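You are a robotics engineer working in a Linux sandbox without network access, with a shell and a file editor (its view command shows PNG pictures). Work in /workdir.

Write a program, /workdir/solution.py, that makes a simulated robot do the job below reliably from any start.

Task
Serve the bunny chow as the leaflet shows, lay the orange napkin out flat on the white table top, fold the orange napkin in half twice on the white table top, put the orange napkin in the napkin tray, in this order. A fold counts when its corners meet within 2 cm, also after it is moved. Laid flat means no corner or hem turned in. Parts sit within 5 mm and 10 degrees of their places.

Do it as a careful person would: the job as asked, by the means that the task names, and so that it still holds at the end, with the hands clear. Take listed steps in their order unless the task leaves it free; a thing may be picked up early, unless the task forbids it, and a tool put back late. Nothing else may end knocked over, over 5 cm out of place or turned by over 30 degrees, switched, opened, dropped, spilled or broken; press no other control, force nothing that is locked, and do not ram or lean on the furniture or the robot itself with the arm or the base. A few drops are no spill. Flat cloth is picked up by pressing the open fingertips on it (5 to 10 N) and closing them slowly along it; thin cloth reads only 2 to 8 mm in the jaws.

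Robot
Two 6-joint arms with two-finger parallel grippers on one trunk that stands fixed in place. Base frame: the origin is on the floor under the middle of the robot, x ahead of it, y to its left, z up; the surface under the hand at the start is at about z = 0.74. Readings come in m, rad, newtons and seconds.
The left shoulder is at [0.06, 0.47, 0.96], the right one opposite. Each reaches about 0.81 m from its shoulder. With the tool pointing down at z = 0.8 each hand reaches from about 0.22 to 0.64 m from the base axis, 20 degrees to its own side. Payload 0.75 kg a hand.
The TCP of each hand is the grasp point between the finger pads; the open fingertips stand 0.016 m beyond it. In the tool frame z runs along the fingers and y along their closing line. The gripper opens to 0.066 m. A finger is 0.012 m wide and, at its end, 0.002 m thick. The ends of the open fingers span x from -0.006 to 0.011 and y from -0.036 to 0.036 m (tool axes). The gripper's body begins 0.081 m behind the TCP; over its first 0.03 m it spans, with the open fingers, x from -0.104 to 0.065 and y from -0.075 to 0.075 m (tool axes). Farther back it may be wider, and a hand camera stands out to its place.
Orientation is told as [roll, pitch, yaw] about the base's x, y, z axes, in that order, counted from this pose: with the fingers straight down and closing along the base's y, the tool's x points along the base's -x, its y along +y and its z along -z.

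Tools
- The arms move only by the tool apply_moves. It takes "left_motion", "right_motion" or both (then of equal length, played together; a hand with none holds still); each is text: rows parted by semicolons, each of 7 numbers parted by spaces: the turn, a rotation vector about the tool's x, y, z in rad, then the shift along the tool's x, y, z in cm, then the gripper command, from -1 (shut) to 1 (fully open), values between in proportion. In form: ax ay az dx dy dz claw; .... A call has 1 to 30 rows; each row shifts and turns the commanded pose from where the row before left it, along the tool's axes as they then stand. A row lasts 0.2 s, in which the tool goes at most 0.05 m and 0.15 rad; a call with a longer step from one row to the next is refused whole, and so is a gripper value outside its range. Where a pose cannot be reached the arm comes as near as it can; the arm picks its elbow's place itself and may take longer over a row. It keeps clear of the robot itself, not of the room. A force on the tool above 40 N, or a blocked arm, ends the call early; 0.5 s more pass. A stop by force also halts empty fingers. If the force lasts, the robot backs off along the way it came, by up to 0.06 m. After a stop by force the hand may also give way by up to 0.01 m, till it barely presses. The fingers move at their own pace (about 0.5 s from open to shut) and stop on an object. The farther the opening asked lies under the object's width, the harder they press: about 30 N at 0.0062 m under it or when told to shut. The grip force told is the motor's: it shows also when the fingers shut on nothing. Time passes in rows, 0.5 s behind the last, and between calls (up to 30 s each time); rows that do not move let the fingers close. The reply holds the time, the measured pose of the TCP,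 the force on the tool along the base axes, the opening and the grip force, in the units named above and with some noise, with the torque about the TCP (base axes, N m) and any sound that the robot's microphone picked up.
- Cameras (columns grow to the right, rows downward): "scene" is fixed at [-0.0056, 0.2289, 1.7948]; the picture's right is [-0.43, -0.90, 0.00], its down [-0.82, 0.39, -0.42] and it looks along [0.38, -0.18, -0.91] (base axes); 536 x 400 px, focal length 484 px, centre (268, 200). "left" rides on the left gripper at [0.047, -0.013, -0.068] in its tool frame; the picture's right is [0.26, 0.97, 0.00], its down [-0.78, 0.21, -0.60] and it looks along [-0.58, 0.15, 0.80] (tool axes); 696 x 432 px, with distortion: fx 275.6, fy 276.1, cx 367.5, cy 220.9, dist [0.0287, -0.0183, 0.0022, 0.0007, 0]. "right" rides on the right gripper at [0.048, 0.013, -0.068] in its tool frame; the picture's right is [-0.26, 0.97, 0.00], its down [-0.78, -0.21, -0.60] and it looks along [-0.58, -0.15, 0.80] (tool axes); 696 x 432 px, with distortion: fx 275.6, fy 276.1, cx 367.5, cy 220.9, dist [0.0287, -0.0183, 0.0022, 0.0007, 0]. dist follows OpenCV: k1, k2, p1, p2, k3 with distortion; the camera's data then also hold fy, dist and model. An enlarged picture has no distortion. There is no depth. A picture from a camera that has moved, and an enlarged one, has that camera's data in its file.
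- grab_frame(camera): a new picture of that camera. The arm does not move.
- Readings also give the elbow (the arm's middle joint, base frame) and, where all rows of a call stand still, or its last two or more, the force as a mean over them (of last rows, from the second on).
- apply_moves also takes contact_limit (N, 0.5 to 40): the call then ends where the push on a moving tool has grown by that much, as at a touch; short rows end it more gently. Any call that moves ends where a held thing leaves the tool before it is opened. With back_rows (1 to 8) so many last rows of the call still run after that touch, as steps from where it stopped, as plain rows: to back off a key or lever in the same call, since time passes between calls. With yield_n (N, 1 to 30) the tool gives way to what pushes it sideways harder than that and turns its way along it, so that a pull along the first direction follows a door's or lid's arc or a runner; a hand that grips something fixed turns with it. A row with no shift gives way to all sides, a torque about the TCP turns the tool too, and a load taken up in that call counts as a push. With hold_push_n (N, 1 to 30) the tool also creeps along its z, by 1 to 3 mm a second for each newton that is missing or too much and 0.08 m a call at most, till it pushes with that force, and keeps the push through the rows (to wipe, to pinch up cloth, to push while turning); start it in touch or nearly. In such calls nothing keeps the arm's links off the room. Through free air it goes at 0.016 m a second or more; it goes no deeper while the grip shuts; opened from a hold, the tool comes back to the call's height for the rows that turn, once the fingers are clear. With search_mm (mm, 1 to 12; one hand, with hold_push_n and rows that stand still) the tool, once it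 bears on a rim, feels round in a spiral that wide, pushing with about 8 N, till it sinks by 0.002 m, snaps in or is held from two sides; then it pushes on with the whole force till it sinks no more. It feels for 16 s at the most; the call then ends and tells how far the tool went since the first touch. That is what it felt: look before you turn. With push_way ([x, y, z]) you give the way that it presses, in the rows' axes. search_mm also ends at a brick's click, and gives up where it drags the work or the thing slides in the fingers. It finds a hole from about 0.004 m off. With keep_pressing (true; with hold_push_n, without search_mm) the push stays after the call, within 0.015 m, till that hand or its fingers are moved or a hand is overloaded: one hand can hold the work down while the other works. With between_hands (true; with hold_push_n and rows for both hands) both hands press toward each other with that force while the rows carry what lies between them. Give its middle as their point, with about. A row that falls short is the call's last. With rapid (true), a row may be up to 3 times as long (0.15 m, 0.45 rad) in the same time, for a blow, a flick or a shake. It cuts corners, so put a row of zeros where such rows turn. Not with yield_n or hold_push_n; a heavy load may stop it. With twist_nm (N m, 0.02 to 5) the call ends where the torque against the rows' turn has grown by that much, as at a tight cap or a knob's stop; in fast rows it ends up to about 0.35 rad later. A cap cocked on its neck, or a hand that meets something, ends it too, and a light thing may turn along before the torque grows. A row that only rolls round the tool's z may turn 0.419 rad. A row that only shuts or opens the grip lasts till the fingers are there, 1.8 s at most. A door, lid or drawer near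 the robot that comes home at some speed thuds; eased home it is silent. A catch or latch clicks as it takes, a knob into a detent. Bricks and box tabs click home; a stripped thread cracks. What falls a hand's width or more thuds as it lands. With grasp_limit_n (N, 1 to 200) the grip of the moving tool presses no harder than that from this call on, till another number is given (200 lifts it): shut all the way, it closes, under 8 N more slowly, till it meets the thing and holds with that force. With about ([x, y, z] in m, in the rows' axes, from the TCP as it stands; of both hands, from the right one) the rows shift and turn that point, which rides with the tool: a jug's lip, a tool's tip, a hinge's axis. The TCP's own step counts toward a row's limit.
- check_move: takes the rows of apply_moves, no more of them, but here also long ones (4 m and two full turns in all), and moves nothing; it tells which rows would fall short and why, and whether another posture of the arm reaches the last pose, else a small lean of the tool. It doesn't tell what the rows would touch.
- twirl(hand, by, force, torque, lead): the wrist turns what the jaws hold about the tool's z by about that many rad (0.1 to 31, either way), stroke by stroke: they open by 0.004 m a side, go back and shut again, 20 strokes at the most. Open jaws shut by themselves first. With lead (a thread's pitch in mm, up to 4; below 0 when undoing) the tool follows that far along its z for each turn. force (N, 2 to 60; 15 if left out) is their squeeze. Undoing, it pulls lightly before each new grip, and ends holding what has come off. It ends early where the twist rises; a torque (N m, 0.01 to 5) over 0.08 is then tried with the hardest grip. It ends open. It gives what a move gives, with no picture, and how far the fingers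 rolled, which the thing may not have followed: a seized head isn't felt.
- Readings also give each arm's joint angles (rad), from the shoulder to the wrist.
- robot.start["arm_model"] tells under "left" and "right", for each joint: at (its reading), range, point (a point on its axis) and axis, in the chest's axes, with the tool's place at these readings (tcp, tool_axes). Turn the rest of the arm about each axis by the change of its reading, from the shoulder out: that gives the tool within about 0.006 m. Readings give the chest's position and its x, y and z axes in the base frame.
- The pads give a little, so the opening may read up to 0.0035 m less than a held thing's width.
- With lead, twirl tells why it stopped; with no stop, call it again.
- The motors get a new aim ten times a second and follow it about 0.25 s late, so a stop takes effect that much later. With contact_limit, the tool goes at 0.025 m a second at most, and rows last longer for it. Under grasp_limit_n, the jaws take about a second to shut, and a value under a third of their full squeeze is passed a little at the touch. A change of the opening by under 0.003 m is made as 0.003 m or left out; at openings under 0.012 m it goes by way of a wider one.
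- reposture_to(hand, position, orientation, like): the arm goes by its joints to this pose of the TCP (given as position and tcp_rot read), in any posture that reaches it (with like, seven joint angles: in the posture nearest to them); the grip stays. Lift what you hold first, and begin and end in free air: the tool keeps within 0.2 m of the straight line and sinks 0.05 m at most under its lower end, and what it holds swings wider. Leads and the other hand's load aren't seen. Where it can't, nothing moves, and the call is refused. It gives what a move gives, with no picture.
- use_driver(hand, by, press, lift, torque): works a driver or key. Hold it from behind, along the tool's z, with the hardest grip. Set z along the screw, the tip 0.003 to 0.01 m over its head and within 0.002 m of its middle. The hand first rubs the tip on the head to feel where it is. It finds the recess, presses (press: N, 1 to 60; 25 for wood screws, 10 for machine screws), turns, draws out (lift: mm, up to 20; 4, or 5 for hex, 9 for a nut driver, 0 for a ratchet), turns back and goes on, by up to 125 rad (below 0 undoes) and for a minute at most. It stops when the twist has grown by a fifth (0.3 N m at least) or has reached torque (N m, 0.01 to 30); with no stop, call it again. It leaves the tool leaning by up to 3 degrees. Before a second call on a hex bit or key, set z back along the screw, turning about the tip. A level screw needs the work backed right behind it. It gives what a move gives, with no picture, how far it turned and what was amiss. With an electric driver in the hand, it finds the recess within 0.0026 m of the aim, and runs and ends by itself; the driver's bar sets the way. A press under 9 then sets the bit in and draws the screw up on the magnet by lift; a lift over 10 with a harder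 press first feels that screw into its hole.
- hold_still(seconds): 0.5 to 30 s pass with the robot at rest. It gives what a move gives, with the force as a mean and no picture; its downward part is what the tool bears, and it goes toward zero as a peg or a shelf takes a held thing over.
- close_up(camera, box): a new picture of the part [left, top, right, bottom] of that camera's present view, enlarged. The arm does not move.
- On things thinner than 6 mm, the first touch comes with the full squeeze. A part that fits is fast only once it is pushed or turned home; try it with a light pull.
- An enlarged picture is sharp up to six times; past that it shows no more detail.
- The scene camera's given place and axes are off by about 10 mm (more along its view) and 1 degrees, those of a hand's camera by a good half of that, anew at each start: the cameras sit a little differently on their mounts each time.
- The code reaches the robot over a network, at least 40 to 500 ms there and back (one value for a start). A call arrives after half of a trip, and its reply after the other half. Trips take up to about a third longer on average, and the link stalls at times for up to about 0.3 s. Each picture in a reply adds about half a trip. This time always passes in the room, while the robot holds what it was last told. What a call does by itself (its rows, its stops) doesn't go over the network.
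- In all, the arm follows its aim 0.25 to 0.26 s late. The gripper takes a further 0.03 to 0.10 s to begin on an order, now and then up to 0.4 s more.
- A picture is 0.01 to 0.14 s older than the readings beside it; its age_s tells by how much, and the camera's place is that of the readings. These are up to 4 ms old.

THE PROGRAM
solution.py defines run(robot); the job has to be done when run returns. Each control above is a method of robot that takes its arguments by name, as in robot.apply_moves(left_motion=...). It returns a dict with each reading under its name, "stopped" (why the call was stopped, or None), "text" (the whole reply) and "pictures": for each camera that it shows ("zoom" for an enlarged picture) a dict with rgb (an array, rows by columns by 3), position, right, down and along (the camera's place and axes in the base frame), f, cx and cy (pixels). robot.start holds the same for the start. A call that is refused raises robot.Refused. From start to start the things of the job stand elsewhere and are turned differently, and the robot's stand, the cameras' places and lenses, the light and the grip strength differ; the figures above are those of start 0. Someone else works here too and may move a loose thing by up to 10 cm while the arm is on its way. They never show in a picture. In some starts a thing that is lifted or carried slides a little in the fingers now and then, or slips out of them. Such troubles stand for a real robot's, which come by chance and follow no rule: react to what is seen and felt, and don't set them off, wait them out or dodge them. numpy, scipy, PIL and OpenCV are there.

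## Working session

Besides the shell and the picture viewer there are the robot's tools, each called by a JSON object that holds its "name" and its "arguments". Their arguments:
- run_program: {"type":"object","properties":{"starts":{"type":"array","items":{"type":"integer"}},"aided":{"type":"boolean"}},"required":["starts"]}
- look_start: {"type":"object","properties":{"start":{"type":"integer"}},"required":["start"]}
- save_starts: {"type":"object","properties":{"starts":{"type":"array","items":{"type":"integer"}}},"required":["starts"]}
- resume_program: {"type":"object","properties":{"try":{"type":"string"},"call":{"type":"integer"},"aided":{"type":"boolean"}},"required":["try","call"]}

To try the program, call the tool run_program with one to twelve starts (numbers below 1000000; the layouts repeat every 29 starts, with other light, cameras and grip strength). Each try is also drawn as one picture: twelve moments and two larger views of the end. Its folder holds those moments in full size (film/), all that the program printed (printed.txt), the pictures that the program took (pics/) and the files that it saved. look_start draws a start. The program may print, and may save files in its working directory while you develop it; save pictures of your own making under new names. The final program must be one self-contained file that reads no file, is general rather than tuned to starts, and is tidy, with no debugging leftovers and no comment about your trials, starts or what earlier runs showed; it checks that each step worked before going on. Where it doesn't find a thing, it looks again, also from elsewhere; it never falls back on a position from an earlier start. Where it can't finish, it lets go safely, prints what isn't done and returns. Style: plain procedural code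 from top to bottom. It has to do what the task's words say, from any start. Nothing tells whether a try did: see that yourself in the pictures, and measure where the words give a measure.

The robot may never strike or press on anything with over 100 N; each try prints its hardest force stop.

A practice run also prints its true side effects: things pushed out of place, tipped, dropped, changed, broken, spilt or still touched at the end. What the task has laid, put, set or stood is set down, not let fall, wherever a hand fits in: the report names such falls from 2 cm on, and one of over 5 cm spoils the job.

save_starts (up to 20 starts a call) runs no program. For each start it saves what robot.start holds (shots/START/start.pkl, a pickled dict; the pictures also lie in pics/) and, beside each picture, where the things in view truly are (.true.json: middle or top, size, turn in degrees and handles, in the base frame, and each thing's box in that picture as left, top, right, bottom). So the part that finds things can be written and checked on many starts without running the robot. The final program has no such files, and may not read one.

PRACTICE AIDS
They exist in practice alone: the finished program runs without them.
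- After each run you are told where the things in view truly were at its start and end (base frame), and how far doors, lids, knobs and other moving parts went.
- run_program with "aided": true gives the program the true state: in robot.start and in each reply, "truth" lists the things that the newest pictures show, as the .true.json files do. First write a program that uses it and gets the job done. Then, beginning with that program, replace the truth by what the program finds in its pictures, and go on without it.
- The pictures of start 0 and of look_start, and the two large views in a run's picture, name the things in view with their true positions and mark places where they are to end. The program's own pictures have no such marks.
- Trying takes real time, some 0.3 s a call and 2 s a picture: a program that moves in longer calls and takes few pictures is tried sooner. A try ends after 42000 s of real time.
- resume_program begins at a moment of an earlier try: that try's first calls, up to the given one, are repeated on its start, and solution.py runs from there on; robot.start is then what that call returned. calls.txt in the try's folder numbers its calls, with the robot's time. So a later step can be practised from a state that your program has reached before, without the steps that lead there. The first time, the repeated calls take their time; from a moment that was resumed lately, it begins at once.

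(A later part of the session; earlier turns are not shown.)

```bash
cd /workdir && cat src/p8_fold.py
```

```text
# ---------------------------------------------------------------- folding

# The napkin is pinched along its middle and lifted, so that its halves hang together; then it is laid down, crease first.
# The way down, for one layer and for two: how far the fingertips have gone on, their height, and the hand's tilt.
LAYING = {1: np.array([(0.0, 0.162, 0.15), (0.006, 0.148, 0.18), (0.045, 0.133, 0.25), (0.075, 0.108, 0.33),
                       (0.11, 0.075, 0.45), (0.15, 0.03, 0.6), (0.18, 0.012, 0.65)]),
          2: np.array([(0.0, 0.165, 0.14), (0.02, 0.158, 0.16), (0.05, 0.144, 0.19), (0.08, 0.131, 0.22), (0.105, 0.116, 0.25),
                       (0.135, 0.082, 0.28), (0.165, 0.044, 0.31), (0.19, 0.012, 0.34)])}
ENTERING = np.array([(-0.132, 0.03, 0.4), (-0.118, 0.065, 0.35), (-0.08, 0.08, 0.35), (0.0, 0.062, 0.45), (0.04, 0.042, 0.55), (0.062, 0.026, 0.6)])
LEAVING = np.array([(0.016, 0.02, -0.08), (0.018, 0.06, -0.35)])
TRAY_LEVEL = 0.011
# The woven stripes: their spacing, and how far the first two lie from the narrow and from the wide margin's hem.
STRIPE = 0.0339
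MARGINS = (0.007, 0.016, 0.041, 0.05)
RIDGE = 0.044
ASTRIDE = 0.034


def tipped(pose, forward, angle):
    """This pose, with the hand leaning over in this direction."""
    angles = Rotation.from_matrix(spin(angle * np.r_[-forward[1], forward[0], 0.0]) @ attitude(pose) @ DOWN).as_euler("xyz")
    return np.r_[pose[:3], pose[3:] + wrap(angles - pose[3:])]


def route_of(grip, forward, steps):
    """The poses of a hand that goes from this grip through these steps of [ahead, height, tilt]."""
    return np.array([tipped(grip + np.r_[ahead * forward, height, 0, 0, 0], forward, tilt) for ahead, height, tilt in steps])


def route_cost(hand, route, skip=()):
    return awkwardness(hand, np.array(route), np.full(len(route), 0.024), ["heap", *skip]).sum()


def stripe_offsets(views):
    """How far the middle of the spread napkin lies from its middle stripe, ahead and to the left: it is towards the wider margin."""
    corners, offsets = spread_corners(views)[:, :2], []
    paleness = [np.where(view["free"], -view["hue"][..., 1], np.nan) for view in views]
    for sides in ([[0, 3], [1, 2]], [[0, 1], [3, 2]]):
        hems = np.linspace(corners[sides][:, 0], corners[sides][:, 1], 60)
        hems = JOB["cloth"][length(hems[..., None, :] - JOB["cloth"]).argmin(-1)]
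        inward = unit(hems[:, ::-1] - hems)
        pale = [np.nanmean(from_above(views, paleness, at_height(hems + inset * inward, TABLE + 0.002)), 0) for inset in MARGINS]
        wide = (pale[1] + pale[3] - pale[0] - pale[2]) @ [1, -1]
        print('   stripes', (pale[1] + pale[3] - pale[0] - pale[2]).round(2), end='')  #D
        offsets.append(np.sign(wide) * (MARGINS[1] - MARGINS[0]) / 2)
    return offsets


def middle_of_side(views, hand, side, offset):
    """Measure the side of the napkin that this hand is to take, given as [x, y, direction].  Gives it anew, at the hem beside
    the middle of the cloth on top, and the length of cloth that a ridge has already taken up there; None if it is not there."""
    along, inward = np.arange(-0.095, 0.0955, 0.001), np.arange(-0.025, 0.065, 0.001)
    points = at_height(laid(combinations(along, -SIDE[hand] * inward), side), TABLE + 0.002).reshape(len(along), -1, 3)
    like = from_above(views, [likeness(view, "cloth") for view in views], points)
    flanks = like[np.abs(np.abs(along) - 0.03) < 0.012]
    if np.isnan(flanks).all(0).any():
        return np.r_[side[:3], 0.0]
    hem = inward[0] + 0.001 * (1 - np.nanmean(flanks, 0)).sum()
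    if abs(hem) > 0.022:
        return None
    paleness = from_above(views, [-view["hue"][..., 1] for view in views], points)
    paleness = np.where(like > 0.5, paleness, np.nan)[:, (inward > hem + 0.006) & (inward < hem + 0.036)]
    paleness = ndimage.gaussian_filter1d(np.nan_to_num(paleness - np.nanmean(paleness)).mean(1), 2.0)
    guesses = combinations(np.arange(-0.02, 0.0205, 0.001), np.arange(0.0, 0.032, 0.002))
    stripes = guesses[:, :1] - offset + STRIPE * np.arange(-2, 3) - guesses[:, 1:] / 2 * np.sign(np.arange(-2, 3))
    scores = np.interp(stripes, along, paleness) @ [0.5, 1, 0.7, 1, 0.5] - 10 * np.abs(guesses[:, 0])
    ahead, taken = guesses[scores.argmax()]
    print('   middle', hand, 'ahead %.0f taken %.0f hem %.0f score %.2f' % (ahead * 1e3, taken * 1e3, hem * 1e3, scores.max()))  #D
    return np.r_[laid([ahead, -SIDE[hand] * hem], side), side[2], taken]


def draw_down(routes):
    """Let the napkin hang at the second poses of these routes, and draw it down through the others."""
    glide({hand: route[:2] for hand, route in routes.items()}, pace=0.015)
    stack('   hang')  #D
    glide({hand: route[2:-3] for hand, route in routes.items()}, pace=0.015)
    glide({hand: route[-3:] for hand, route in routes.items()}, pace=0.012)
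    stack('   low %s %s' % ([round((where(h)[2] - TABLE) * 1e3) for h in routes], [gap(h) for h in routes]))  #D


def lay_down(routes, forward):
    """Draw the napkin down along these routes, let go of its crease and slip the fingers off it."""
    draw_down(routes)
    set_opening(routes, 0.02, 2)
    glide({hand: route_of(route[-1], forward, LEAVING) for hand, route in routes.items()}, pace=0.012)
    for hand in routes:
        renew_aim(hand)
    stack('   off')  #D
    JOB["cloth"] = np.mean([route[-1, :2] for route in routes.values()], 0) - 0.055 * forward + circle(0.1)
    JOB["crease"] = heading(forward)


def ridge_pose(hand, point, yaw, layers):
    """A hand, leaning outward, with its fingers closing along this direction.  Over the narrow strip its long side is turned outward."""
    facing, lean = (1, -0.15) if layers == 1 else (-1, 0.17)
    return unwound(hand, [*point, TABLE, 0.0, lean, yaw - facing * SIDE[hand] * np.pi / 2])


def ridge_grips(sides, layers):
    """The poses in which the hands pinch a ridge that runs between the middles of these sides."""
    yaw, insets = heading(sides["left"][:2] - sides["right"][:2]) - np.pi / 2, (0.018 if layers == 1 else 0.012, 0.018)
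    return {hand: ridge_pose(hand, laid([0.0, -SIDE[hand] * inset], sides[hand]), yaw, layers) for hand, inset in zip(HANDS, insets)}


def pinch(grips, sides, spans):
    """Gather so much cloth into a ridge at these grips, ease off the table and shut the fingers.  True if all hands hold it."""
    gather(grips, {hand: max(spans[hand] - sides[hand][3], 0.022) for hand in grips}, {hand: 0.014 + (spans[hand] - RIDGE) / 2 for hand in grips})
    creep({hand: raised(where(hand), 0.002) for hand in grips})
    return shut(grips)


def take_middles(views, sides, layers):
    """Pinch the napkin at the middles of these sides.  Gives the grips, and whether they hold.
    Where two hems lie a little askew on each other, the pinch is set between their middles."""
    offset, spans = JOB["offsets"][layers - 1], dict.fromkeys(HANDS, RIDGE)
    top = middle_of_side(views, "right", sides["right"], offset)
    lag = np.clip(own_frame(sides["right"], top)[0] - 0.001, -0.004, 0.004) if layers == 2 and top is not None else 0.0
    hover(ridge_grips(sides, layers))
    ends('start')  #D
    seen = {hand: middle_of_side([look(hand)], hand, sides[hand], offset) for hand in HANDS}
    if any(side is None for side in seen.values()):
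        return None, False
    if layers == 2:
        spans = {"left": RIDGE + 0.002, "right": RIDGE + 0.003}
    seen["right"][:2] -= lag * way(seen["right"][2])
    grips = ridge_grips(seen, layers)
    print('   lag %.0f' % (lag * 1e3), spans)  #D
    return grips, pinch(grips, seen, spans)


def reach_of_ends(hand, yaw):
    """How far behind and ahead of this hand the ends of the napkin lie on the table."""
    view, place = look(hand), np.r_[where(hand)[:2], yaw]
    along, outward = np.arange(0.06, 0.16, 0.001), np.arange(-0.03, 0.012, 0.002)
    points = at_height(laid(combinations(np.r_[-along, along], SIDE[hand] * outward), place), TABLE + 0.002).reshape(2 * len(along), -1, 3)
    like = np.nan_to_num(from_above([view], [likeness(view, "cloth")], points)).reshape(2, len(along), -1)
    return np.percentile(((like > 0.5) * along[:, None]).max(1), 80, axis=1)


def lifts_evenly(grips, layers):
    """Lift the pinched napkin a little.  True if all its layers are held, and drawn in alike from both ends."""
    starts = {hand: np.r_[where(hand)[:2], grips[hand][2:]] for hand in HANDS}
    for height in (0.035, 0.045):
        creep({hand: raised(starts[hand], height) for hand in HANDS}, pace=0.012)
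    yaw = heading(starts["left"][:2] - starts["right"][:2]) - np.pi / 2
    JOB['tag'] = 'lifted'  #D
    reaches = np.array([reach_of_ends(hand, yaw) for hand in HANDS])
    JOB['tag'] = None; judge(reaches, yaw)  #D
    return all(layers * 0.001 < gap(hand) < 0.008 for hand in HANDS) and np.abs(reaches - 0.119).max() < 0.0135 - 0.003 * layers


def fold(views, layers, choosy):
    """Both hands take the middles of the sides of the napkin that these pictures show, lift it, and lay it down towards the robot.
    False if they do not hold it or, being choosy, if it does not come up evenly; it is then set down again."""
    corners = spread_corners(views)
    sides = {hand: np.r_[(near + far) / 2, heading(far - near)] for hand, (near, far) in zip(HANDS, corners[[[1, 0], [2, 3]], :2])}
    stack('FOLD %d' % layers, -way(sides['left'][2]))  #D
    grips, held = take_middles(views, sides, layers)
    ends('pinched')  #D
    if not held or not (lifts_evenly(grips, layers) or holds(HANDS) and not choosy):
        if grips:
            smooth_down(grips)
        return False
    span, routes = hands_span() + 0.002, {}
    hang = np.array([np.clip(JOB["spot"][0] + 0.15, 0.515, 0.53), np.clip(corners[:, 1].mean(), -0.02, JOB["spot"][1])])
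    steps = LAYING[layers]
    _DEV['hang'] = hang, span  #D
    for hand in HANDS:
        over = ridge_pose(hand, hang + [0.0, SIDE[hand] * span / 2], 0.0, layers)
        routes[hand] = np.vstack([raised(np.r_[where(hand)[:2], grips[hand][2:]], steps[0, 1]), route_of(over, way(np.pi), steps)])
    print('   cost', [round(route_cost(h, [grips[h], *routes[h]])) for h in routes], *[g.round(2) for g in grips.values()])  #D
    if layers == 2:
        # Four layers hang closer together once they have lain on each other.
        draw_down(routes)
        glide({hand: route[-3] for hand, route in routes.items()}, pace=0.015)
        routes = {hand: np.vstack([route[-5], route[1:]]) for hand, route in routes.items()}
    lay_down(routes, way(np.pi))
    return True


def smooth_strip():
    """Draw the once folded napkin straight.  Gives the pictures in which it is seen to lie flat on its place, or None."""
    for pulls in range(6):
        views = see_napkin()
        if views is None or not 0.3 < cloth_share() < 0.6:
            return None
        corners = spread_corners(views)
        stack('STRIP share %.3f %s %s' % (cloth_share(), corners[:, 3].round(2), (side_lengths(corners) * 1e3).round())); topmap('strip', views, cloth_box()[:2], marks=corners[:, :2])  #D
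        if is_astray(-np.pi / 2):
            shift_napkin(-np.pi / 2, -np.pi / 2)
        elif side_lengths(corners)[2] > 0.286 - 0.002 * pulls:
            return views
        else:
            tighten(corners, 0.328, pulls % 2)
    return None


def relief(views):
    """A map of the napkin's heights above its flat parts, from the way its stripes shift between two pictures; NaN beside it."""
    step, heights = 0.001, np.arange(-0.005, 0.028, 0.001)
    points = grid(JOB["cloth"].min(0) - 0.01, JOB["cloth"].max(0) + 0.01, step)
    images = [np.where(cv2.erode(np.nan_to_num(likeness(view, "cloth")), np.ones((3, 3))) > 0.5, view["hue"][..., 1], np.nan) for view in views]
    matches = []
    for height in heights:
        first, second = (np.nan_to_num(ndimage.gaussian_filter1d(sample(image, project(view, at_height(points, TABLE + height))), 1.5, order=1, truncate=2))
                         for view, image in zip(views, images))
        product, energy = (cv2.blur(image, (round(STRIPE / step), 7)) for image in (2 * first * second, first ** 2 + second ** 2))
        matches.append(product / (energy + 2e-4))
    found = np.where(np.max(matches, 0) > 0.6, heights[np.argmax(matches, 0)], np.nan)
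    return found - np.nanpercentile(found, 30)


def untidiness(layers):
    """Look at the napkin.  Under 1 if it lies as a clean, flat rectangle of so many layers.
    A corner that falls short under the others sticks out at the side, or its slack shows as a hump."""
    JOB['tag'] = 'L%d' % layers  #D
    if see_napkin() is None:
        return 9.0
    sizes = np.sort(cv2.minAreaRect((JOB["cloth"] * 1000).astype(np.float32))[1]) / 1000
    excess = sizes - NAPKIN / np.array([2, layers / 2])
    unfilled = 1 - cloth_share() * NAPKIN ** 2 / sizes.prod()
    JOB['tag'] = 'relief%d' % layers  #D
    views = [look_at(hand, cloth_box()[:2] - [0.025, 0.0], 0.33, 0.45) for hand in HANDS]
    hump = np.nanpercentile(relief(views), 99.5)
    report(layers, views, excess, unfilled, hump)  #D
    return max(np.abs(excess).max() / 0.009, unfilled / 0.054, hump / 0.012)


def carry_route(crease, across):
    """The grip on the middle of a crease, given as [x, y, the way out], and the route from there into the tray."""
    opening, tilt, inset = ASTRIDE, 0.5, 0.008
    grip = unwound("left", [*laid([-inset, 0.0], crease), TABLE, 0.0, 0.0, crease[2] + across])
    entry = crease[2] + wrap(PLACE["tray"][2] - crease[2], np.pi / 2)
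    route = route_of(np.r_[PLACE["tray"][:2], grip[2:5], grip[5] + entry - crease[2]], way(entry), ENTERING)
    route[:2, :2] += np.outer([1.0, 0.7], grip[:2] - route[0, :2])
    return np.vstack([raised(tipped(grip, way(crease[2]), tilt), opening / 2 * np.sin(tilt)), route])


def plan_entry(start):
    """Where the napkin that lies here is to lie beside the tray, and how the hand is turned against its crease."""
    plans = []
    for entry, across in combinations(PLACE["tray"][2] + np.arange(4) * np.pi / 2, [-np.pi / 2, np.pi / 2]):
        place = np.r_[PLACE["tray"][:2] - 0.235 * way(entry), start[2] + wrap(entry - start[2])]
        route = carry_route(np.r_[laid([0.074, 0.0], place), entry], across)
        cost = route_cost("left", route, ["tray"]) + 100 * (np.abs(route[:, 5] - bearing("left", route)).max() > 2.8)
        cost += 100 * (laid(rounded(0.074, 0.074, 0.0), place)[:, 0].min() < JOB["edge"] + 0.01) + 100 * (np.sin(entry) < 0.25)
        plans.append((cost + 20 * length(place[:2] - start[:2]), place, across))
    print('   carry costs', [round(p[0]) for p in plans], PLACE['tray'])  #D
    return min(plans, key=lambda plan: plan[0])[1:]


def slide_folded(start, end):
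    """Under the left hand's open fingertips, turn the folded napkin and slide it to this place."""
    turned = np.r_[start[:2] - max(own_frame(end, start[:2])[0], 0.0) * way(end[2]), end[2]]
    places = np.vstack([np.linspace(start, turned, 5), np.linspace(turned, end, int(length(end[:2] - turned[:2]) / 0.04) + 2)[1:]])
    plans = []
    for twist, aside in combinations(np.arange(4) * np.pi / 2, [0.0, -0.025]):
        poses = [cloth_pose("left", laid([-0.005, aside], place), 0.004, place[2] + twist, OPENING) for place in places]
        wound = np.abs(np.diff([pose[5] for pose, _ in poses])).max() > 1.5
        plans.append((sum(cost for _, cost in poses) + 1000 * wound - 40 * aside, [{"left": pose} for pose, _ in poses]))
    print('   slide costs', [round(p[0]) for p in plans], start, end)  #D
    slide(min(plans, key=lambda plan: plan[0])[1], OPENING)
    JOB["cloth"] = end[:2] + circle(0.07)


def see_crease(facing):
    """Look at the folded napkin.  Gives the middle of the edge that faces about this way as [x, y, the way out], or None."""
    views = see_napkin()
    if views is None:
        return None
    box = cloth_box()
    box[2] = facing + wrap(box[2] - facing, np.pi / 2)
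    ahead, aside = own_frame(box, JOB["cloth"]).T
    middle = (aside[ahead > 0.03].min() + aside[ahead > 0.03].max()) / 2
    rel('BESIDE'); topmap('beside', views, box[:2], .16)  #D
    return np.r_[laid([ahead[np.abs(aside - middle) < 0.02].max(), middle], box), box[2]]


def see_in_tray():
    """Look into the tray.  Gives the outline of the napkin there, or None."""
    views = [look_at("left", PLACE["tray"][:2] + [ahead, 0.0], 0.33) for ahead in (0.02, -0.06)]
    measure(views[1], "tray", 0.0)
    points = at_height(grid(PLACE["tray"][:2] - 0.18, PLACE["tray"][:2] + 0.18, 0.002), TABLE + TRAY_LEVEL)
    JOB["cloth"] = largest_piece(np.nan_to_num(from_above(views, [likeness(view, "cloth on wood") for view in views], points)) > 0.5, points)
    topmap('tray', views, PLACE['tray'], .16, marks=[] if JOB['cloth'] is None else JOB['cloth'][::15]); rel('TRAY')  #D
    return JOB["cloth"]


def square_in_tray():
    """Slide the napkin under two fingertips until it lies within the tray's rim.  True once it is seen to."""
    for tries_left in (3, 2, 1, 0):
        if see_in_tray() is None:
            return False
        box, reach = cloth_box(), np.abs(own_frame(PLACE["tray"], JOB["cloth"])).max()
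        print('   in tray', own_frame(PLACE['tray'], box[:2]).round(3), np.degrees(wrap(PLACE["tray"][2] - box[2], np.pi / 2)).round(), reach.round(3))  #D
        if reach < 0.092 or not tries_left:
            return reach < 0.1
        start = np.r_[at_height(box, TABLE + TRAY_LEVEL), 0.0, 0.0, 0.0]
        end = np.r_[at_height(PLACE["tray"], TABLE + TRAY_LEVEL), 0.0, 0.0, wrap(PLACE["tray"][2] - box[2], np.pi / 2)]
        slide([{"left": pose} for pose in np.linspace(start, end, 3)], OPENING)


def put_in_tray():
    """Slide the folded napkin to the tray's side, take it by its last crease and draw it in over the rim."""
    hand, start = "left", cloth_box()
    start[2] = JOB["crease"] + wrap(start[2] - JOB["crease"], np.pi / 2)
    measure(look_at(hand, PLACE["tray"], 0.3), "tray", 0.14)
    place, across = plan_entry(start)
    for _ in range(4):
        if length(start[:2] - place[:2]) > 0.02 or abs(wrap(start[2] - place[2])) > 0.25:
            slide_folded(start, place)
        crease = see_crease(place[2])
        if crease is None:
            return False
        start = np.r_[laid([-0.074, 0.0], crease), crease[2]]
        print('   beside', ((start - place) * 1e3).round()); checkpoint('beside')  #D
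        if length(start[:2] - place[:2]) > 0.02:
            continue
        grip, *route = carry_route(crease, across)
        hover({hand: grip})
        glide({hand: raised(grip, 0.04)}, pace=0.015, opening=ASTRIDE)
        lower({hand: grip}, [0.022, 0.01, 0.003])
        press([hand], 3.0, 0.006)
        stack('   astride'); snap('astride', 'left')  #D
        if shut([hand]):
            stack('   gripped'); snap('gripped', 'left')  #D
            lay_down({hand: np.array(route)}, way(place[2]))
            return square_in_tray()
        lift_off([hand])
    return False
```

```bash
cd /workdir && cat e77.py && cat t76.py && cat ex.py && cat e70.py
```

```text
# ahead, height, tilt, slant of the sheet
ZIP=np.array([(0,.15,.14,0),(.012,.132,.15,0),(.04,.119,.18,.15),(.07,.108,.21,.33),(.1,.092,.24,.55),(.128,.064,.28,.88),(.152,.034,.31,1.22),(.17,.012,.34,1.57)])
def zipped(end,turned,span,alpha,facing=-1,share=1.,drift=0.,dtilt=0.):
    """end: middle of the crease at last; turned: its yaw"""
    out=way(turned)*facing;left=way(turned+np.pi/2)
    f=np.cos(alpha)*out-np.sin(alpha)*left;a=np.cos(alpha)*left+np.sin(alpha)*out
    k=np.cos(alpha)+abs(np.sin(alpha))*.074/.13;R={h:[] for h in HANDS}
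    for ahead,height,tilt,phi in ZIP:
        d=np.r_[np.cos(alpha)*a-np.sin(alpha)*np.sin(phi)*f,-np.sin(alpha)*np.cos(phi)]
        m=np.r_[end+(ahead-ZIP[-1,0])*k*f-drift*np.interp(ahead,[0,.012,.1],[1,1,0])*a,height*k]
        yaw=heading(d)-np.pi/2;slope=-np.arcsin(d[2])
        for h in HANDS:
            p=m+SIDE[h]*span/2*d
            R[h].append(raised(tipped(tipped(ridge_pose(h,p[:2],yaw,2),way(yaw)*facing,tilt+dtilt),way(yaw+np.pi/2),share*slope),p[2]))
    return {h:np.array(r) for h,r in R.items()}
def short(h,r):
    f=ARM[h]['fault'];ax=attitude(r);w=length(r[:,:3]-ax@TIP-f[6:9]-WRIST*ax[...,2]-ARM[h]['shoulder']);q=joints_for(h,r)
    return max(w.max()-.602,0)*1e3,(-SIDE[h]*q[:,5]%(2*np.pi)).max(),clearance(r,hand_points(.024),['heap']).min()
def best_zip(span,alpha,facing=-1,**k):
    plans=[]
    for x,y,t in combinations([.3,.315,.33,.345] if facing<0 else [.44,.46,.48],np.arange(-.08,.061,.02),np.array([0,.25,.5,.75,1])*alpha*facing):
        R=zipped(np.array([x,y]),t,span,alpha,facing,**k)
        body=at_height(laid(rounded(.074,.074,0.),np.r_[np.array([x,y])-facing*.06*way(t),t]),TABLE)
        c=sum(5*a+1000*max(b-2.98,0)+2e4*max(.004-g,0) for a,b,g in (short(h,R[h]) for h in HANDS))+500*(distance_to('board',body)[0].min()<.015)+20*abs(y)
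        plans.append((c,(x,y,t),R))
    return min(plans,key=lambda p:p[0])
MOST_LIFTS=3
A_=dict(facing=1,dtilt=-.15)
VARS=dict(Z0=dict(alpha=0.,dtilt=-.05),Z3=dict(alpha=.3,share=.4,dtilt=-.05),Z4=dict(alpha=.45,share=0.,dtilt=-.05),S=dict(alpha=.12,drift=.06,dtilt=-.05),
  A0=dict(alpha=0.,**A_),A3=dict(alpha=.3,**A_),A5=dict(alpha=.55,share=.6,**A_),A8=dict(alpha=.8,share=.45,**A_),AS=dict(alpha=.3,drift=.06,**A_))
_srv=serve
def serve(name):
    r=_srv(name)
    if not r: say('SERVE FAILED',name)
    return r or name=='spoon'
def fold2(views,choosy):
    corners=spread_corners(views)
    sides={hand:np.r_[(near+far)/2,heading(far-near)] for hand,(near,far) in zip(HANDS,corners[[[1,0],[2,3]],:2])}
    stack('FOLD 2',-way(sides['left'][2]));grips,held=take_middles(views,sides,2);ends('pinched')
    if not held or not (lifts_evenly(grips,2) or holds(HANDS) and not choosy):
        if grips: smooth_down(grips)
        return False
    span=hands_span()+.002
    glide({h:raised(np.r_[where(h)[:2],grips[h][2:]],.165) for h in HANDS},pace=.015);checkpoint('up')
    T=list(np.roll(['Z0','Z3','Z4','S'],START()//2));A=list(np.roll(['A0','A3','A5','A8','AS'],START()//2))
    names=T+A+['A5'] if START()%2 else A+T+['Z3']
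    P=_DEV['stack'][2]
    for k,name in enumerate(names):
        v=VARS[name];c,p,R=best_zip(span,**v);_DEV['stack']=(-way(p[2]),-way(p[2]+np.pi/2),P)
        print('PATH',name,round(c),np.array(p))
        glide({h:raised(r[0],.02) for h,r in R.items()},pace=.015)
        for i in range(len(ZIP)):
            creep({h:r[i] for h,r in R.items()},pace=.012)
            if i in (0,3,7): stack('   %s %s %s span %.0f'%({0:'hang',3:'mid',7:'low'}[i],[round((where(h)[2]-TABLE)*1e3) for h in R],[gap(h) for h in R],1e3*(length(where('left')[:3]-where('right')[:3])-span)))
        if not holds(HANDS): return True
        if k<len(names)-1: glide({h:raised(r[[5,3,0]],.02) for h,r in R.items()},pace=.02)
    fw=way(p[2])*v.get('facing',-1)
    set_opening(HANDS,.02,2);glide({h:route_of(r[-1],fw,LEAVING) for h,r in R.items()},pace=.012)
    for h in HANDS: renew_aim(h)
    stack('   off');JOB['cloth']=np.array(p[:2])-.055*fw+circle(.1);JOB['crease']=heading(fw)
    untidiness(4)
    if JOB['reply']['time']<950: put_in_tray()
    return True
def do_napkin():
    JOB['spot']=napkin_spot();make_room()
    views=lay_flat()
    if views is None or JOB['reply']['time']>800: return
    JOB['offsets']=stripe_offsets(views)
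    if not fold(views,1,False): return
    see_napkin();shift_napkin(0.,-np.pi/2)
    for k in range(3):
        views=smooth_strip()
        if views is None: return
        if fold2(views,k<2 and JOB['reply']['time']<780): break
def clear_hands(): pass
import glob,re,sys
for f in sorted(glob.glob('runs/%s_start*/dev.txt'%sys.argv[1])):
    print('==',f.split('start')[1][:-8]);cur=None
    for l in open(f):
        if l.startswith(('LIFTED 2','CHECK 4','F2','TRAY')) or 'pinched U' in l: print('  ',l.strip()[:125])
        if l.startswith('PATH'): cur=l.split()[1:3];out=[]
        elif cur and re.match(r'\s+(hang|mid|low) \[',l):
            v=re.findall(r'>\d: ([-\d,]+)',l);m=l.split('max')[1].strip()
            if 'low' in l: print('   %-3s c%-3s hang %s mid %s | %-40s max %s %s'%(*cur,*out,' '.join(v),m,re.findall(r'\[0\.[^]]*\] span \S+',l)[0]));cur=None
            else: out.append('%3s'%m)
def resume(robot, base, tag):
    restore(robot, base + '_' + _os.getcwd().split('_')[-1], tag); _DEV['n'] = 0
def nap(tag=''):
    n = truth('orange napkin'); C = np.array(n['own_corners'])
    print(tag, ' '.join('%d,%d,%d' % (c[0] * 1e3, c[1] * 1e3, round(c[2] * 1e3 - 740)) for c in C), 'open', n['lies_open'], 'top', round(n['top_z'] * 1e3 - 740), 'd01,12,23,30,02,13', [int(round(1000*np.linalg.norm(C[a] - C[b]))) for a,b in ((0,1),(1,2),(2,3),(3,0),(0,2),(1,3))]); return C
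def top(name='top'):
    vs=see_napkin();nap(name);Q=spread_corners(vs);topmap(name,vs,cloth_box()[:2],marks=Q[:,:2]);print('   Q',Q[:,3].round(2),(length(Q[:,:2]-np.roll(Q[:,:2],1,0))*1e3).round(),'area %.3f'%(cv2.contourArea((JOB['cloth']*1e3).astype(np.float32))/298**2));return vs,Q
def RUN(): return int(_os.getcwd().split('/')[-1][:3])
def rel(tag=''):
    n=truth('orange napkin');C=np.array(n['own_corners']);D=length(C[:,None]-C[None])
    u=unit(C[:,:2].mean(0)-np.array(n['centre'][:2]));a=heading(u)+np.pi/4;R=(C-C[3]);R[:,:2]=np.c_[R[:,:2]@way(a),R[:,:2]@way(a+np.pi/2)]
    print(tag,'max %d'%round(D.max()*1e3),'rel',' '.join('%d,%d,%d'%tuple(np.round(r*1e3)) for r in R[:3]),'c3',(C[3]*1e3-[0,0,740]).round(),'open',n['lies_open'],'top',round(n['top_z']*1e3-740))
def meet(tag,fw=None):
    """each lifted corner less the corner that it is to meet: ahead, to the left, up"""
    n=truth('orange napkin');C=np.array(n['own_corners'])
    if fw is not None:
        o=np.argsort(C[:,:2]@fw);lf=np.array([-fw[1],fw[0]]);P=[(i,[j for j in o[2:] if (i-j)%2][0] if length(C[o[0]]-C[o[1]])<.1 else min(o[2:],key=lambda j:abs((C[j]-C[i])[:2]@lf))) for i in sorted(o[:2],key=lambda i:-C[i,1] if length(C[o[0]]-C[o[1]])>.1 else C[i,2])]
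        _DEV['meet']=(fw,lf,P);nap(tag);return
    fw,lf,P=_DEV['meet']
    print(tag,' '.join('%d>%d: %d,%d,%d'%(i,j,round((C[i]-C[j])[:2]@fw*1e3),round((C[i]-C[j])[:2]@lf*1e3),round((C[i]-C[j])[2]*1e3)) for i,j in P),'open',n['lies_open'],'top',round(n['top_z']*1e3-740))
def stack(tag, d=None):
    """corners less the lowest one: along d, to the left, up"""
    n=truth('orange napkin');C=np.array(n['own_corners'])
    if d is not None:
        a=C[:,:2]@d;o=np.argsort(-a);lf=np.array([-d[1],d[0]])
        if min(length(C[i]-C[j]) for i in range(4) for j in range(i))>.15:
            o=sorted(o[:2],key=lambda i:-C[i,:2]@lf);P=[(min((j for j in range(4) if j not in o),key=lambda j:abs((C[j]-C[i])[:2]@lf)),i) for i in o]
        else:
            tb=max(o[:2],key=lambda i:i in _DEV['tops']);lb=o[0]+o[1]-tb;ta=[i for i in _DEV['tops'] if i!=tb][0];la=6-tb-lb-ta;P=[(lb,tb),(la,tb),(ta,tb)]
        if len(P)==2: _DEV['tops']=[p[0] for p in P]
        _DEV['stack']=(d,lf,P)
    d,lf,P=_DEV['stack'];D=length(C[:,None]-C[None])
    print(tag,' '.join('%d>%d: %d,%d,%d'%(i,j,round((C[i]-C[j])[:2]@d*1e3),round((C[i]-C[j])[:2]@lf*1e3),round((C[i]-C[j])[2]*1e3)) for i,j in P),'| z',round(C[P[0][1],2]*1e3-740),'top',round(n['top_z']*1e3-740),'max %d'%round(D.max()*1e3) if len(P)==3 else '')
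def side(tag,target,yaw,hand='left',r=0.05,dist=.075):
    travel(hand,unwound(hand,np.r_[target[:2]-dist*way(yaw),.80,0,-.65,yaw]),OPENING)
    v=look(hand);u=project(v,np.array([target]))[0];s=r*276/length(v['eye']-target)
    p=JOB['robot'].close_up(camera=hand,box=[int(max(0,u[0]-s*1.6)),int(max(0,u[1]-s)),int(min(696,u[0]+s*1.6)),int(min(432,u[1]+s))])['pictures']['zoom']
    _DEV['n']+=1;cv2.imwrite('x%02d_%s.png'%(_DEV['n'],tag),p['rgb'][...,::-1])
def lax():
    _lil=globals()['lies_in_layers']
    def lies(layers):
        global spread_corners
        sc=spread_corners;got=[]
        def keep(v): got.append(sc(v));return got[-1]
        spread_corners=keep
        try: r=_lil(layers)
        finally: spread_corners=sc
        if r is None: print('   CHECK',layers,'BAD')
        return got[-1] if got else None
    globals()['lies_in_layers']=lies
def zoom(tag,hand='right',r=.035):
    v=look(hand);t=where(hand)[:3]+[0,0,.006];u=project(v,np.array([t]))[0];s=r*276/length(v['eye']-t)
    p=JOB['robot'].close_up(camera=hand,box=[int(max(0,u[0]-s*1.3)),int(max(0,u[1]-s)),int(min(696,u[0]+s*1.3)),int(min(432,u[1]+s))])['pictures']['zoom']
    _DEV['n']+=1;cv2.imwrite('x%02d_%s.png'%(_DEV['n'],tag),p['rgb'][...,::-1])
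def ends(tag):
    n=truth('orange napkin');C=np.array(n['own_corners']);d,lf,P=_DEV['stack'];o=[P[0][1],P[0][0],P[2][0],P[1][0]] if len(P)==3 else [P[0][1],P[0][0],P[1][1],P[1][0]]
    if tag=='start': _DEV['C0']=C;return
    D=(C-_DEV['C0'])*1e3
    print('  ',tag,' '.join('%d: %d,%d'%(i,round(-D[i,:2]@d),round(-D[i,:2]@lf)) for i in o),'top',round(n['top_z']*1e3-740))
_ck=checkpoint
def checkpoint(tag):
    n=_DEV.setdefault('cks',{});n[tag]=n.get(tag,0)+1;_ck(tag if n[tag]==1 else '%s%d'%(tag,n[tag]))
def ends(tag):
    n=truth('orange napkin');C=np.array(n['own_corners']);d,lf,Q=_DEV['stack']
    if len(Q)<3: return
    o=[Q[0][1],Q[0][0],Q[2][0],Q[1][0]]
    if tag=='start': _DEV['C0']=C;return
    D=(C-_DEV['C0'])*1e3;a=-D[o,:2]@d;b=-D[o,:2]@lf
    print('  ',tag,'U %.0f L %.0f shift %.0f/%.0f y %.0f,%.0f'%(a[0]-a[2],a[1]-a[3],(a[0]+a[2])/2,(a[1]+a[3])/2,b[0],b[2]),'top',round(n['top_z']*1e3-740))
def START(): return int(_os.getcwd().split('start')[-1])
def judge(reaches,yaw):
    C=np.array(truth('orange napkin')['own_corners']);d,lf,Q=_DEV['stack']
    if len(Q)==3:
        o=[Q[0][1],Q[2][0],Q[0][0],Q[1][0]];r=own_frame(np.r_[where('right')[:2],yaw],C[o])*1e3;r[::2,0]*=-1
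        ok=abs(r[0,0]-r[1,0])<16 and abs(r[2,0]-r[3,0])<22 and np.abs(r[:2,0]-r[2:,0]).max()<17
    else:
        o=[Q[1][1],Q[1][0],Q[0][1],Q[0][0]];r=np.vstack([own_frame(np.r_[where(h)[:2],yaw],C[o[2*i:2*i+2]]) for i,h in enumerate(HANDS)])*1e3;r[::2,0]*=-1
        ok=abs(r[0,0]-r[1,0])<20 and abs(r[2,0]-r[3,0])<20
    print('LIFTED',len(Q)-1,'seen',(reaches*1e3).round().astype(int).tolist(),'true',r[:,0].round().astype(int),r[:,1].round().astype(int),'h',[round((where(h)[2]-TABLE)*1e3) for h in HANDS],[gap(h) for h in HANDS],ok)
    _DEV['att']=_DEV.get('att',0)+(len(Q)==3)
    return holds(HANDS) and (ok or _DEV['att']>=3)
_run=run
def run(robot):
    try: _run(robot)
    finally:
        print('END',JOB['done'],JOB['reply']['time'])
        for n in JOB['done'][:6]: seat_truth(n)
        dump()
def report(layers,views,excess,unfilled,hump):
    JOB['tag']=None;n=truth('orange napkin');C=np.array(n['own_corners']);D=length(C[:,None]-C[None])
    bad=D.max() if layers==4 else np.sort(D,1)[:,1].max()
    print('CHECK',layers,'true %d top %d'%(round(bad*1e3),round(n['top_z']*1e3-740)),'excess',(excess*1e3).round(),'unfilled %.3f hump %.0f'%(unfilled,hump*1e3))
    if layers==4: rel('F2')
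    topmap('L%d'%layers,views[1:],cloth_box()[:2])
_dump=dump
def dump():
    _LOG[:]=[e for e in _LOG if e['tag'] in ('L2','L4','relief2','relief4','lifted')][-30:];_JL.clear();JOB['robot'].start=None;_dump()
```

```bash
cd /workdir && cat src/p7_napkin.py
```

```text
# ---------------------------------------------------------------- seeing the napkin

def cloth_map(views, middle, radius, step):
    """A grid of points on the table, and how much each looks like the napkin; NaN where it is not seen."""
    points = at_height(grid(middle - radius, middle + radius, step), TABLE + 0.002)
    like = from_above(views, [likeness(view, "cloth") for view in views], points)
    for name in ("board", "tray"):
        like[distance_to(name, points)[0] < 0.004] = 0.0
    return points[..., :2], like


def find_corners(views, middle, radius, step=0.002):
    """Square corners of the cloth that lie flat on the table, as rows of [x, y, the way inward, score]."""
    half = int(0.04 / step)
    points, like = cloth_map(views, middle, radius + half * step, step)
    like, points = np.nan_to_num(like, nan=0.5), points[half:-half, half:-half]
    offsets, angles, scores = grid((-half * step,) * 2, ((half + 0.5) * step,) * 2, step), np.arange(0, 2 * np.pi, 0.08), []
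    for angle in angles:
        u, v = offsets @ way(angle - np.pi / 4), offsets @ way(angle + np.pi / 4)
        zones = [(like, (np.minimum(u, v) > 0.001) & (np.maximum(u, v) < 0.009))]
        for across, along in ((u, v), (v, u)):
            zones += [(image, (np.abs(across - side) < 0.002) & (np.abs(along - 0.018) < 0.018)) for image, side in ((like, 0.003), (1 - like, -0.003))]
        scores.append(np.prod([cv2.matchTemplate(image, (zone / zone.sum()).astype(np.float32), cv2.TM_CCORR) for image, zone in zones], 0))
    best, inward = np.max(scores, 0), angles[np.argmax(scores, 0)]
    peaks = (best == ndimage.maximum_filter(best, half)) & (best > 0.3)
    return np.c_[points[peaks], inward[peaks], best[peaks]][np.argsort(-best[peaks])]


def see_napkin():
    """Look down on the napkin until all of its outline has been seen.  Gives the pictures, or None."""
    for shift in (None, 0.03, -0.04):
        if shift or JOB["cloth"] is None:
            for hand in HANDS:
                travel(hand, overview_poses(hand, (shift or 0.0) * SIDE[hand])[0])
            JOB["cloth"] = find_cloth(overview(HANDS, shift or 0.0), (0.15, -0.4), (0.8, 0.7))
        if JOB["cloth"] is None:
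            continue
        middle = (JOB["cloth"].min(0) + JOB["cloth"].max(0)) / 2
        views, targets = [], [middle + [0.06, -0.03], middle + [-0.06, 0.0]]
        while targets and len(views) < 5:
            views.append(look_at("left", targets.pop(), 0.35))
            JOB["cloth"] = find_cloth(views, middle - 0.3, middle + 0.3, 0.002)
            if JOB["cloth"] is not None and not targets:
                around = JOB["cloth"] + 0.012 * unit(JOB["cloth"] - JOB["cloth"].mean(0))
                hidden = np.isnan(from_above(views, [likeness(view, "table") for view in views], at_height(around[None], TABLE))[0])
                targets = [around[hidden][hidden.sum() // 2]] if hidden.sum() > 2 else []
        if JOB["cloth"] is not None:
            return views
    return None


DIAGONAL = 0.416


def cloth_box():
    """The middle and the turn of the smallest rectangle around the napkin."""
    middle, _, degrees = cv2.minAreaRect((JOB["cloth"] * 1000).astype(np.float32))
    return np.r_[np.array(middle) / 1000, wrap(np.radians(degrees), np.pi / 2)]


def cloth_share():
    """The share of its full area that the napkin covers."""
    return cv2.contourArea((JOB["cloth"] * 1000).astype(np.float32)) / (1000 * NAPKIN) ** 2


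def spread_corners(views):
    """The corners of the spread napkin: far left, near left, near right, far right.
    For one that is turned in, the middle of the fold stands in with a score of 0."""
    box = cloth_box()
    found, corners = find_corners(views, box[:2], 0.24), []
    for outward in box[2] + np.pi / 4 + np.arange(4) * np.pi / 2:
        out, aside = own_frame(np.r_[box[:2], outward], JOB["cloth"]).T
        tip = JOB["cloth"][out.argmax()]
        near = found[(length(found[:, :2] - tip) < 0.016) & (np.abs(wrap(found[:, 2] - outward - np.pi)) < 0.5)]
        corners.append(near[0] if len(near) else np.r_[JOB["cloth"][(out - 0.25 * np.abs(aside)).argmax()], outward + np.pi, 0.0])
    return np.array(corners)


def side_lengths(corners):
    return np.sort(length(corners[:, :2] - np.roll(corners[:, :2], 1, 0)))


def blunt_corners():
    """Where the napkin's outline juts out, as rows like those of find_corners: a corner may be turned in there."""
    hull = cv2.approxPolyDP(cv2.convexHull((JOB["cloth"] * 1000).astype(np.float32)), 11, True)[:, 0] / 1000
    inward = unit(np.roll(hull, 1, 0) - hull) + unit(np.roll(hull, -1, 0) - hull)
    return np.c_[hull, heading(inward), 0.1 * length(inward)][length(inward) > 0.7]


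def heap_corners(views):
    """The true corners that show on the crumpled napkin, and the blunt ones between them."""
    found = find_corners(views, JOB["cloth"].mean(0), 0.24)[:8]
    return np.vstack([found, *(corner for corner in blunt_corners() if (length(found[:, :2] - corner[:2]) > 0.03).all())])


def choose_corners(views, lifts, facing):
    """The corners to lift the napkin by, for each hand, and whether they end its far (1) or near (-1) hem; the hem that was
    held last is shunned.  The more lifts were in vain, the more is left to chance, and now and then one hand shakes the napkin out."""
    spread = cloth_share() > 0.6
    found = spread_corners(views) if spread else heap_corners(views)
    farness = -0.6 * facing * min(lifts, 3) + 0.2 if spread else 5 / (1 + lifts ** 2)
    merit = found[:, 3] + farness * found[:, 0] + JOB["dice"].normal(0, 0.05 * min(lifts, 5), len(found))
    print('   found', found.round(2).tolist())  #D
    pairs = [(merit[i] + merit[j] + 6 * min(length(a - b), 0.24) + a[1] - b[1], i, j) for i, a in enumerate(found[:, :2])
             for j, b in enumerate(found[:, :2]) if 0.13 < length(a - b) < NAPKIN + 0.02 and a[1] - b[1] > 0.3 * length(a - b)]
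    if not pairs or (lifts + 1) % (6 if spread else 4) == 0:
        corner = found[merit.argmax()]
        return {"left" if corner[1] > JOB["spot"][1] - 0.05 else "right": corner}, 1
    left, right = found[list(max(pairs)[1:])]
    aside = own_frame(np.r_[left[:2], heading(right[:2] - left[:2])], JOB["cloth"].mean(0))[1]
    return {"left": left, "right": right}, 1 if aside < 0 else -1


# ---------------------------------------------------------------- handling the napkin

MOST_LIFTS = 16
PINCH = 0.036
INSET = np.array([0.03, 0.005])
RETRIES = ((0.0, 0.0), (0.003, 0.3), (0.003, -0.3), (0.007, 0.0))
LEAN = -0.45
# The way of a hand that lets the napkin hang and draws it down: how far ahead of the napkin's place it is, and its height.
HANGING = np.array([(-0.11, 0.31), (-0.163, 0.29), (-0.078, 0.188), (0.022, 0.104), (0.128, 0.05), (0.122, 0.02)])


def cloth_pose(hand, point, height, yaw, opening=0.0, lean=0.0):
    """The pose nearest to this lean that reaches this point with this yaw, and its cost.  For a pinch, the fingertips are level."""
    angles = combinations(np.arange(-0.9, 0.91, 0.075) if opening < PINCH / 2 else [0.0], np.arange(-0.9, 0.91, 0.075), [yaw])
    poses = unwound(hand, np.c_[np.tile(at_height(point, TABLE + height), (len(angles), 1)), angles])
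    cost = awkwardness(hand, poses, np.full(len(poses), opening), ["heap"]) + (angles[:, :2] - [0, lean]) ** 2 @ [4 + 800 * opening, 4]
    return poses[cost.argmin()], cost.min()


def holds(hands):
    return all(gap(hand) > 0.001 for hand in hands)


def close_along(openings):
    """Close the fingers slowly to these openings while the hands creep, which keeps them closing evenly against the cloth."""
    rows = int(max(gap(hand) - opening for hand, opening in openings.items()) / 0.006) + 1
    return play({hand: [np.r_[raised(ARM[hand]["goal"], 0.0001 * step), gap(hand) + (opening - gap(hand)) * step / rows]
                        for step in range(1, rows + 1)] for hand, opening in openings.items()})


def gather(poses, openings, rests):
    """Press the open fingertips on the cloth and close them along it to the openings that are to remain: a ridge rises between them."""
    for hand in poses:
        ARM[hand]["opening"] = openings[hand]
    glide({hand: raised(pose, 0.04) for hand, pose in poses.items()}, pace=0.015, grasp_limit_n=200)
    lower(poses, [0.022, 0.01, 0.003])
    for _ in range(3):
        press(poses, 7.0, 0.012)
        print('   touch', *[(str(((where(h) - poses[h]) * 1e3).round()[:3].astype(int)) + ' %.0fN %.0f' % (push_felt(h), gap(h) * 1e3)) for h in poses], end='')  #D
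        if close_along(rests) or all(gap(hand) < rest + 0.004 for hand, rest in rests.items()):
            break
    print(' loose', [round(gap(h) * 1e3) for h in poses], end='')  #D


def shut(hands):
    """Shut the fingers on the ridge between them.  True if all hands hold it."""
    if max(map(gap, hands)) > 0.017:
        close_along(dict.fromkeys(hands, 0.013))
    for _ in range(3):
        play({hand: [np.r_[raised(ARM[hand]["goal"], 0.0001), 0.0]] for hand in hands})
        if all(JOB["reply"][hand + "_grasp_force"] > 15 or gap(hand) < 0.004 for hand in hands):
            break
    print(' gap', [(gap(h), round(JOB['reply'][h + '_grasp_force'])) for h in hands], _, [round((where(h)[2] - TABLE) * 1e3) for h in hands])  #D
    return holds(hands)


def lift_off(hands, height=0.07):
    glide({hand: raised(where(hand), height) for hand in hands}, pace=0.015)
    for hand in hands:
        renew_aim(hand)


def smooth_down(poses, shift=(0.0, 0.0)):
    """Set the pinched cloth down, and stroke the pinch flat with the fingers, which open as the hands go on by this shift."""
    lower(poses, [0.014, 0.003])
    press(poses, 4.0, 0.012)
    steps = np.linspace(0.3, 1, 8)[:, None]
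    play({hand: np.r_[ARM[hand]["goal"], 0.0] + steps * np.r_[shift, 0, 0, 0, 0, PINCH + 0.01] for hand in poses})
    lift_off(poses)


def hover(poses):
    """Bring the open hands over these poses; a hand that has none goes out of the way."""
    for hand in HANDS:
        if hand not in poses:
            park(hand)
    for hand in sorted(poses, key=lambda hand: abs(ARM[hand]["goal"][1])):
        travel(hand, raised(backed(poses[hand], 0.06), 0.02), OPENING, skip=["heap"])


def closer_corner(hand, corner):
    """A corner as this hand's own camera shows it; the corner as given if only cloth is seen there, else None."""
    view = look(hand)
    found = find_corners([view], corner[:2], 0.02)
    if len(found) and found[0, 3] > 0.45 and abs(wrap(found[0, 2] - corner[2])) < 0.5:
        print('   corner', hand, (found[0] - corner).round(3))  #D
        return found[0]
    like = np.nan_to_num(cloth_map([view], corner[:2] + 0.03 * way(corner[2]), 0.01, 0.002)[1], nan=1.0).mean()
    print('   no corner', hand, like, found[:1])  #D
    return corner if like > 0.5 else None


def corner_pose(hand, corner, facing):
    """The pose and cost of a pinch at this corner whose ridge runs about along the hem to the other hand.
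    After a pinch that has missed, the next is set farther in and turned another way."""
    hem, side = corner[2] + np.array([1, -1]) * facing * SIDE[hand] * np.pi / 4
    (deeper, rather), plans = RETRIES[ARM[hand]["misses"] % len(RETRIES)], []
    for twist in np.arange(-0.6, 0.61, 0.15):
        inset = INSET + deeper + PINCH / 2 * np.abs([np.sin(twist), np.cos(twist)])
        pose, cost = cloth_pose(hand, corner[:2] + inset @ way(np.array([hem, side])), 0.0, hem + twist, PINCH, LEAN)
        plans.append((pose, cost + 4 * abs(twist - rather * facing * SIDE[hand])))
    return min(plans, key=lambda plan: plan[1])


def slide(route, opening=0.0):
    """Press the fingertips on the cloth at the first of these poses and slide it along the table through the others."""
    hover(route[0])
    glide({hand: raised(pose, 0.04) for hand, pose in route[0].items()}, pace=0.015, opening=opening)
    lower(route[0], [0.022, 0.012, 0.004])
    for poses in route[1:]:
        press(poses, 4.0, 0.012)
        glide({hand: raised(pose, 0.003) for hand, pose in poses.items()}, pace=0.01, fine=True)
    lift_off(route[0])


def stroke(start, shift):
    """Draw this point of the cloth along the table, with the hand that reaches it best."""
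    plans = []
    for hand in HANDS:
        yaw = bearing(hand, start + shift / 2)
        (first, first_cost), (last, last_cost) = (cloth_pose(hand, point, 0.0, yaw) for point in (start, start + shift))
        plans.append((first_cost + last_cost, hand, first, last))
    cost, hand, first, last = min(plans, key=lambda plan: plan[0])
    print('   stroke', hand, round(cost, 1), first[:2], shift)  #D
    if cost < 100:
        slide([{hand: first}, {hand: last}])


def outward_stroke(hand, corner, inward, pull):
    """The first and last pose of a fingertip that draws this corner outward, from as near to it as the hand reaches."""
    plans = []
    for inset, twist in combinations([0.016, 0.04, 0.07, 0.1], [-0.8, 0.0, 0.8]):
        last, cost = cloth_pose(hand, corner + (inset - pull) * inward, 0.0, bearing(hand, corner) + twist)
        first = last + np.r_[pull * inward, 0, 0, 0, 0]
        plans.append((cost + strain(hand, first) + 150 * inset, first, last))
    print('   pull', hand, round(min(p[0] for p in plans), 1), round(pull, 3))  #D
    return min(plans, key=lambda plan: plan[0])[1:]


def tighten(corners, diagonal, rather):
    """Draw the ridges out of the napkin: two fingertips pull the ends of its slacker diagonal apart; of two alike, rather this one."""
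    slacks = diagonal - length(corners[:2, :2] - corners[2:, :2])
    first = (slacks + 0.012 * (corners[:2, 3] * corners[2:, 3] == 0) + 0.008 * (np.arange(2) == rather)).argmax()
    ends, pull = corners[[first, first + 2]], np.clip(slacks[first] / 2 + 0.004, 0.008, 0.028)
    across = ends[1, :2] - ends[0, :2]
    strokes = {hand: outward_stroke(hand, end[:2], SIDE[hand] * unit(across), pull) for hand, end in zip(HANDS, ends)}
    slide([{hand: strokes[hand][step] for hand in HANDS} for step in (0, 1)])


def work_place(yaw):
    """Where the napkin is to lie for both hands to reach it, turned so."""
    return np.r_[JOB["spot"][0], min(JOB["spot"][1], 0.0) if yaw else JOB["spot"][1], yaw]


def is_astray(yaw):
    """True if the napkin lies too far from its place, or too much askew."""
    off = cloth_box() - work_place(yaw)
    return length(off[:2]) > 0.05 or abs(wrap(off[2], np.pi / 2)) > 0.25


def shift_napkin(yaw, new_yaw):
    """Slide the napkin to its place and turn it from about one yaw to another, with a fingertip of each hand."""
    places = np.linspace(cloth_box() + [0.0, 0.0, yaw], work_place(new_yaw), 7 if new_yaw != yaw else 4)
    slide([{hand: cloth_pose(hand, laid([0.0, SIDE[hand] * 0.12], place), 0.0, place[2] + np.pi / 2)[0] for hand in HANDS} for place in places])
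    JOB["cloth"] = places[-1, :2] + circle(0.1)


def poses_over_spot(hands, ahead, aside, height, opening=0.0):
    """These hands, leaning outward, so far ahead of the middle of the napkin's place and each so far to its own side."""
    return {hand: cloth_pose(hand, JOB["spot"] + [ahead, SIDE[hand] * aside], height, -SIDE[hand] * np.pi / 2, opening, LEAN)[0] for hand in hands}


def hands_span():
    return length(where("left")[:2] - where("right")[:2])


def hang_taut(ahead, height):
    """Lift the napkin and part the hands until the hem between them holds them back.  Gives the span at which it is just taut."""
    start = min(0.2, hands_span())
    glide(poses_over_spot(HANDS, ahead, start / 2, height), pace=0.02)
    for span in np.arange(start + 0.008, 0.33, 0.008):
        if not holds(HANDS):
            break
        creep(poses_over_spot(HANDS, ahead, span / 2, height))
        if span - hands_span() > 0.0035:
            break
    return hands_span() - 0.004


def hang_and_lay(hands, facing):
    """Let the napkin hang free from the corners in hand and draw it down onto its place:
    by two corners along a side, by one along the diagonal."""
    span = hang_taut(HANGING[0][0] * facing, HANGING[0][1]) if len(hands) == 2 else None
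    print('   span', span, [gap(h) for h in HANDS]); nap()  #D
    hands = [hand for hand in hands if holds([hand])]
    for hand in HANDS:
        if hand not in hands:
            park(hand)
    if not hands:
        JOB["cloth"] = None
        return
    ahead, height = HANGING.T
    steps = np.c_[ahead * facing, np.full(len(ahead), span / 2), height] if len(hands) == 2 else np.c_[ahead, ahead, 1.3 * height]
    route = [poses_over_spot(hands, *step) for step in steps]
    glide({hand: [poses[hand] for poses in route[:-1]] for hand in hands}, pace=0.02)
    glide(route[-1], pace=0.01)
    nap()  #D
    smooth_down(poses_over_spot(hands, *steps[-1, :2], 0.0, PINCH / 3), (0.023 * np.sign(steps[-1, 0]), 0.0))
    JOB["cloth"] = JOB["spot"] + circle(0.1)


def take_corners(corners, facing):
    """Pinch these corners, each with its hand, and lift them a little.  True if all are still held."""
    hover({hand: corner_pose(hand, corner, facing)[0] for hand, corner in corners.items()})
    seen = {hand: closer_corner(hand, corner) for hand, corner in corners.items()}
    if any(corner is None for corner in seen.values()):
        return False
    poses = {hand: corner_pose(hand, corner, facing)[0] for hand, corner in seen.items()}
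    print('   take', poses)  #D
    gather(poses, dict.fromkeys(poses, PINCH), dict.fromkeys(poses, 0.013))
    if shut(poses):
        glide({hand: raised(where(hand), 0.09) for hand in poses}, pace=0.015)
        print('   tested', [gap(h) for h in poses])  #D
    for hand in poses:
        ARM[hand]["misses"] = 0 if holds([hand]) else ARM[hand]["misses"] + 1
    if holds(poses):
        return True
    smooth_down(poses)
    return False


def lay_flat():
    """Spread the napkin on its place.  Gives the pictures in which it is seen to lie flat there, or None."""
    pulls, lifts, facing = 0, 0, 1
    while lifts < MOST_LIFTS:
        views = see_napkin()
        if views is None:
            return None
        corners, share = spread_corners(views), cloth_share()
        slack = max(DIAGONAL - length(corners[:2, :2] - corners[2:, :2]).min(), 0.293 - side_lengths(corners)[0])
        nap('LAY share %.3f slack %.0f %s' % (share, slack * 1e3, corners[:, 3].round(2))); topmap('lay', views, cloth_box()[:2], marks=corners[:, :2])  #D
        if share > 0.75 and pulls < 5 and is_astray(0.0):
            pulls += 1
            shift_napkin(0.0, 0.0)
        elif corners[:, 3].min() > 0 and share > 0.935 - 0.007 * pulls and slack < 0.01 + 0.002 * pulls:
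            return views
        elif share > 0.75 + 0.04 * min(pulls, 3) and pulls < 5:
            pulls += 1
            tighten(corners, DIAGONAL, pulls % 2)
        else:
            (corners, facing), pulls, lifts = choose_corners(views, lifts, facing), 0, lifts + 1
            print('   pair', facing, {h: c.round(3) for h, c in corners.items()})  #D
            cost, hand = max((corner_pose(hand, corner, facing)[1], hand) for hand, corner in corners.items())
            if cost > 3:
                start = corners[hand][:2] + 0.02 * way(corners[hand][2])
                stroke(start, np.clip(JOB["spot"] + [0.05 * facing, SIDE[hand] * 0.12] - start, -0.08, 0.08))
            elif take_corners(corners, facing):
                hang_and_lay(list(corners), facing)
    return None
```

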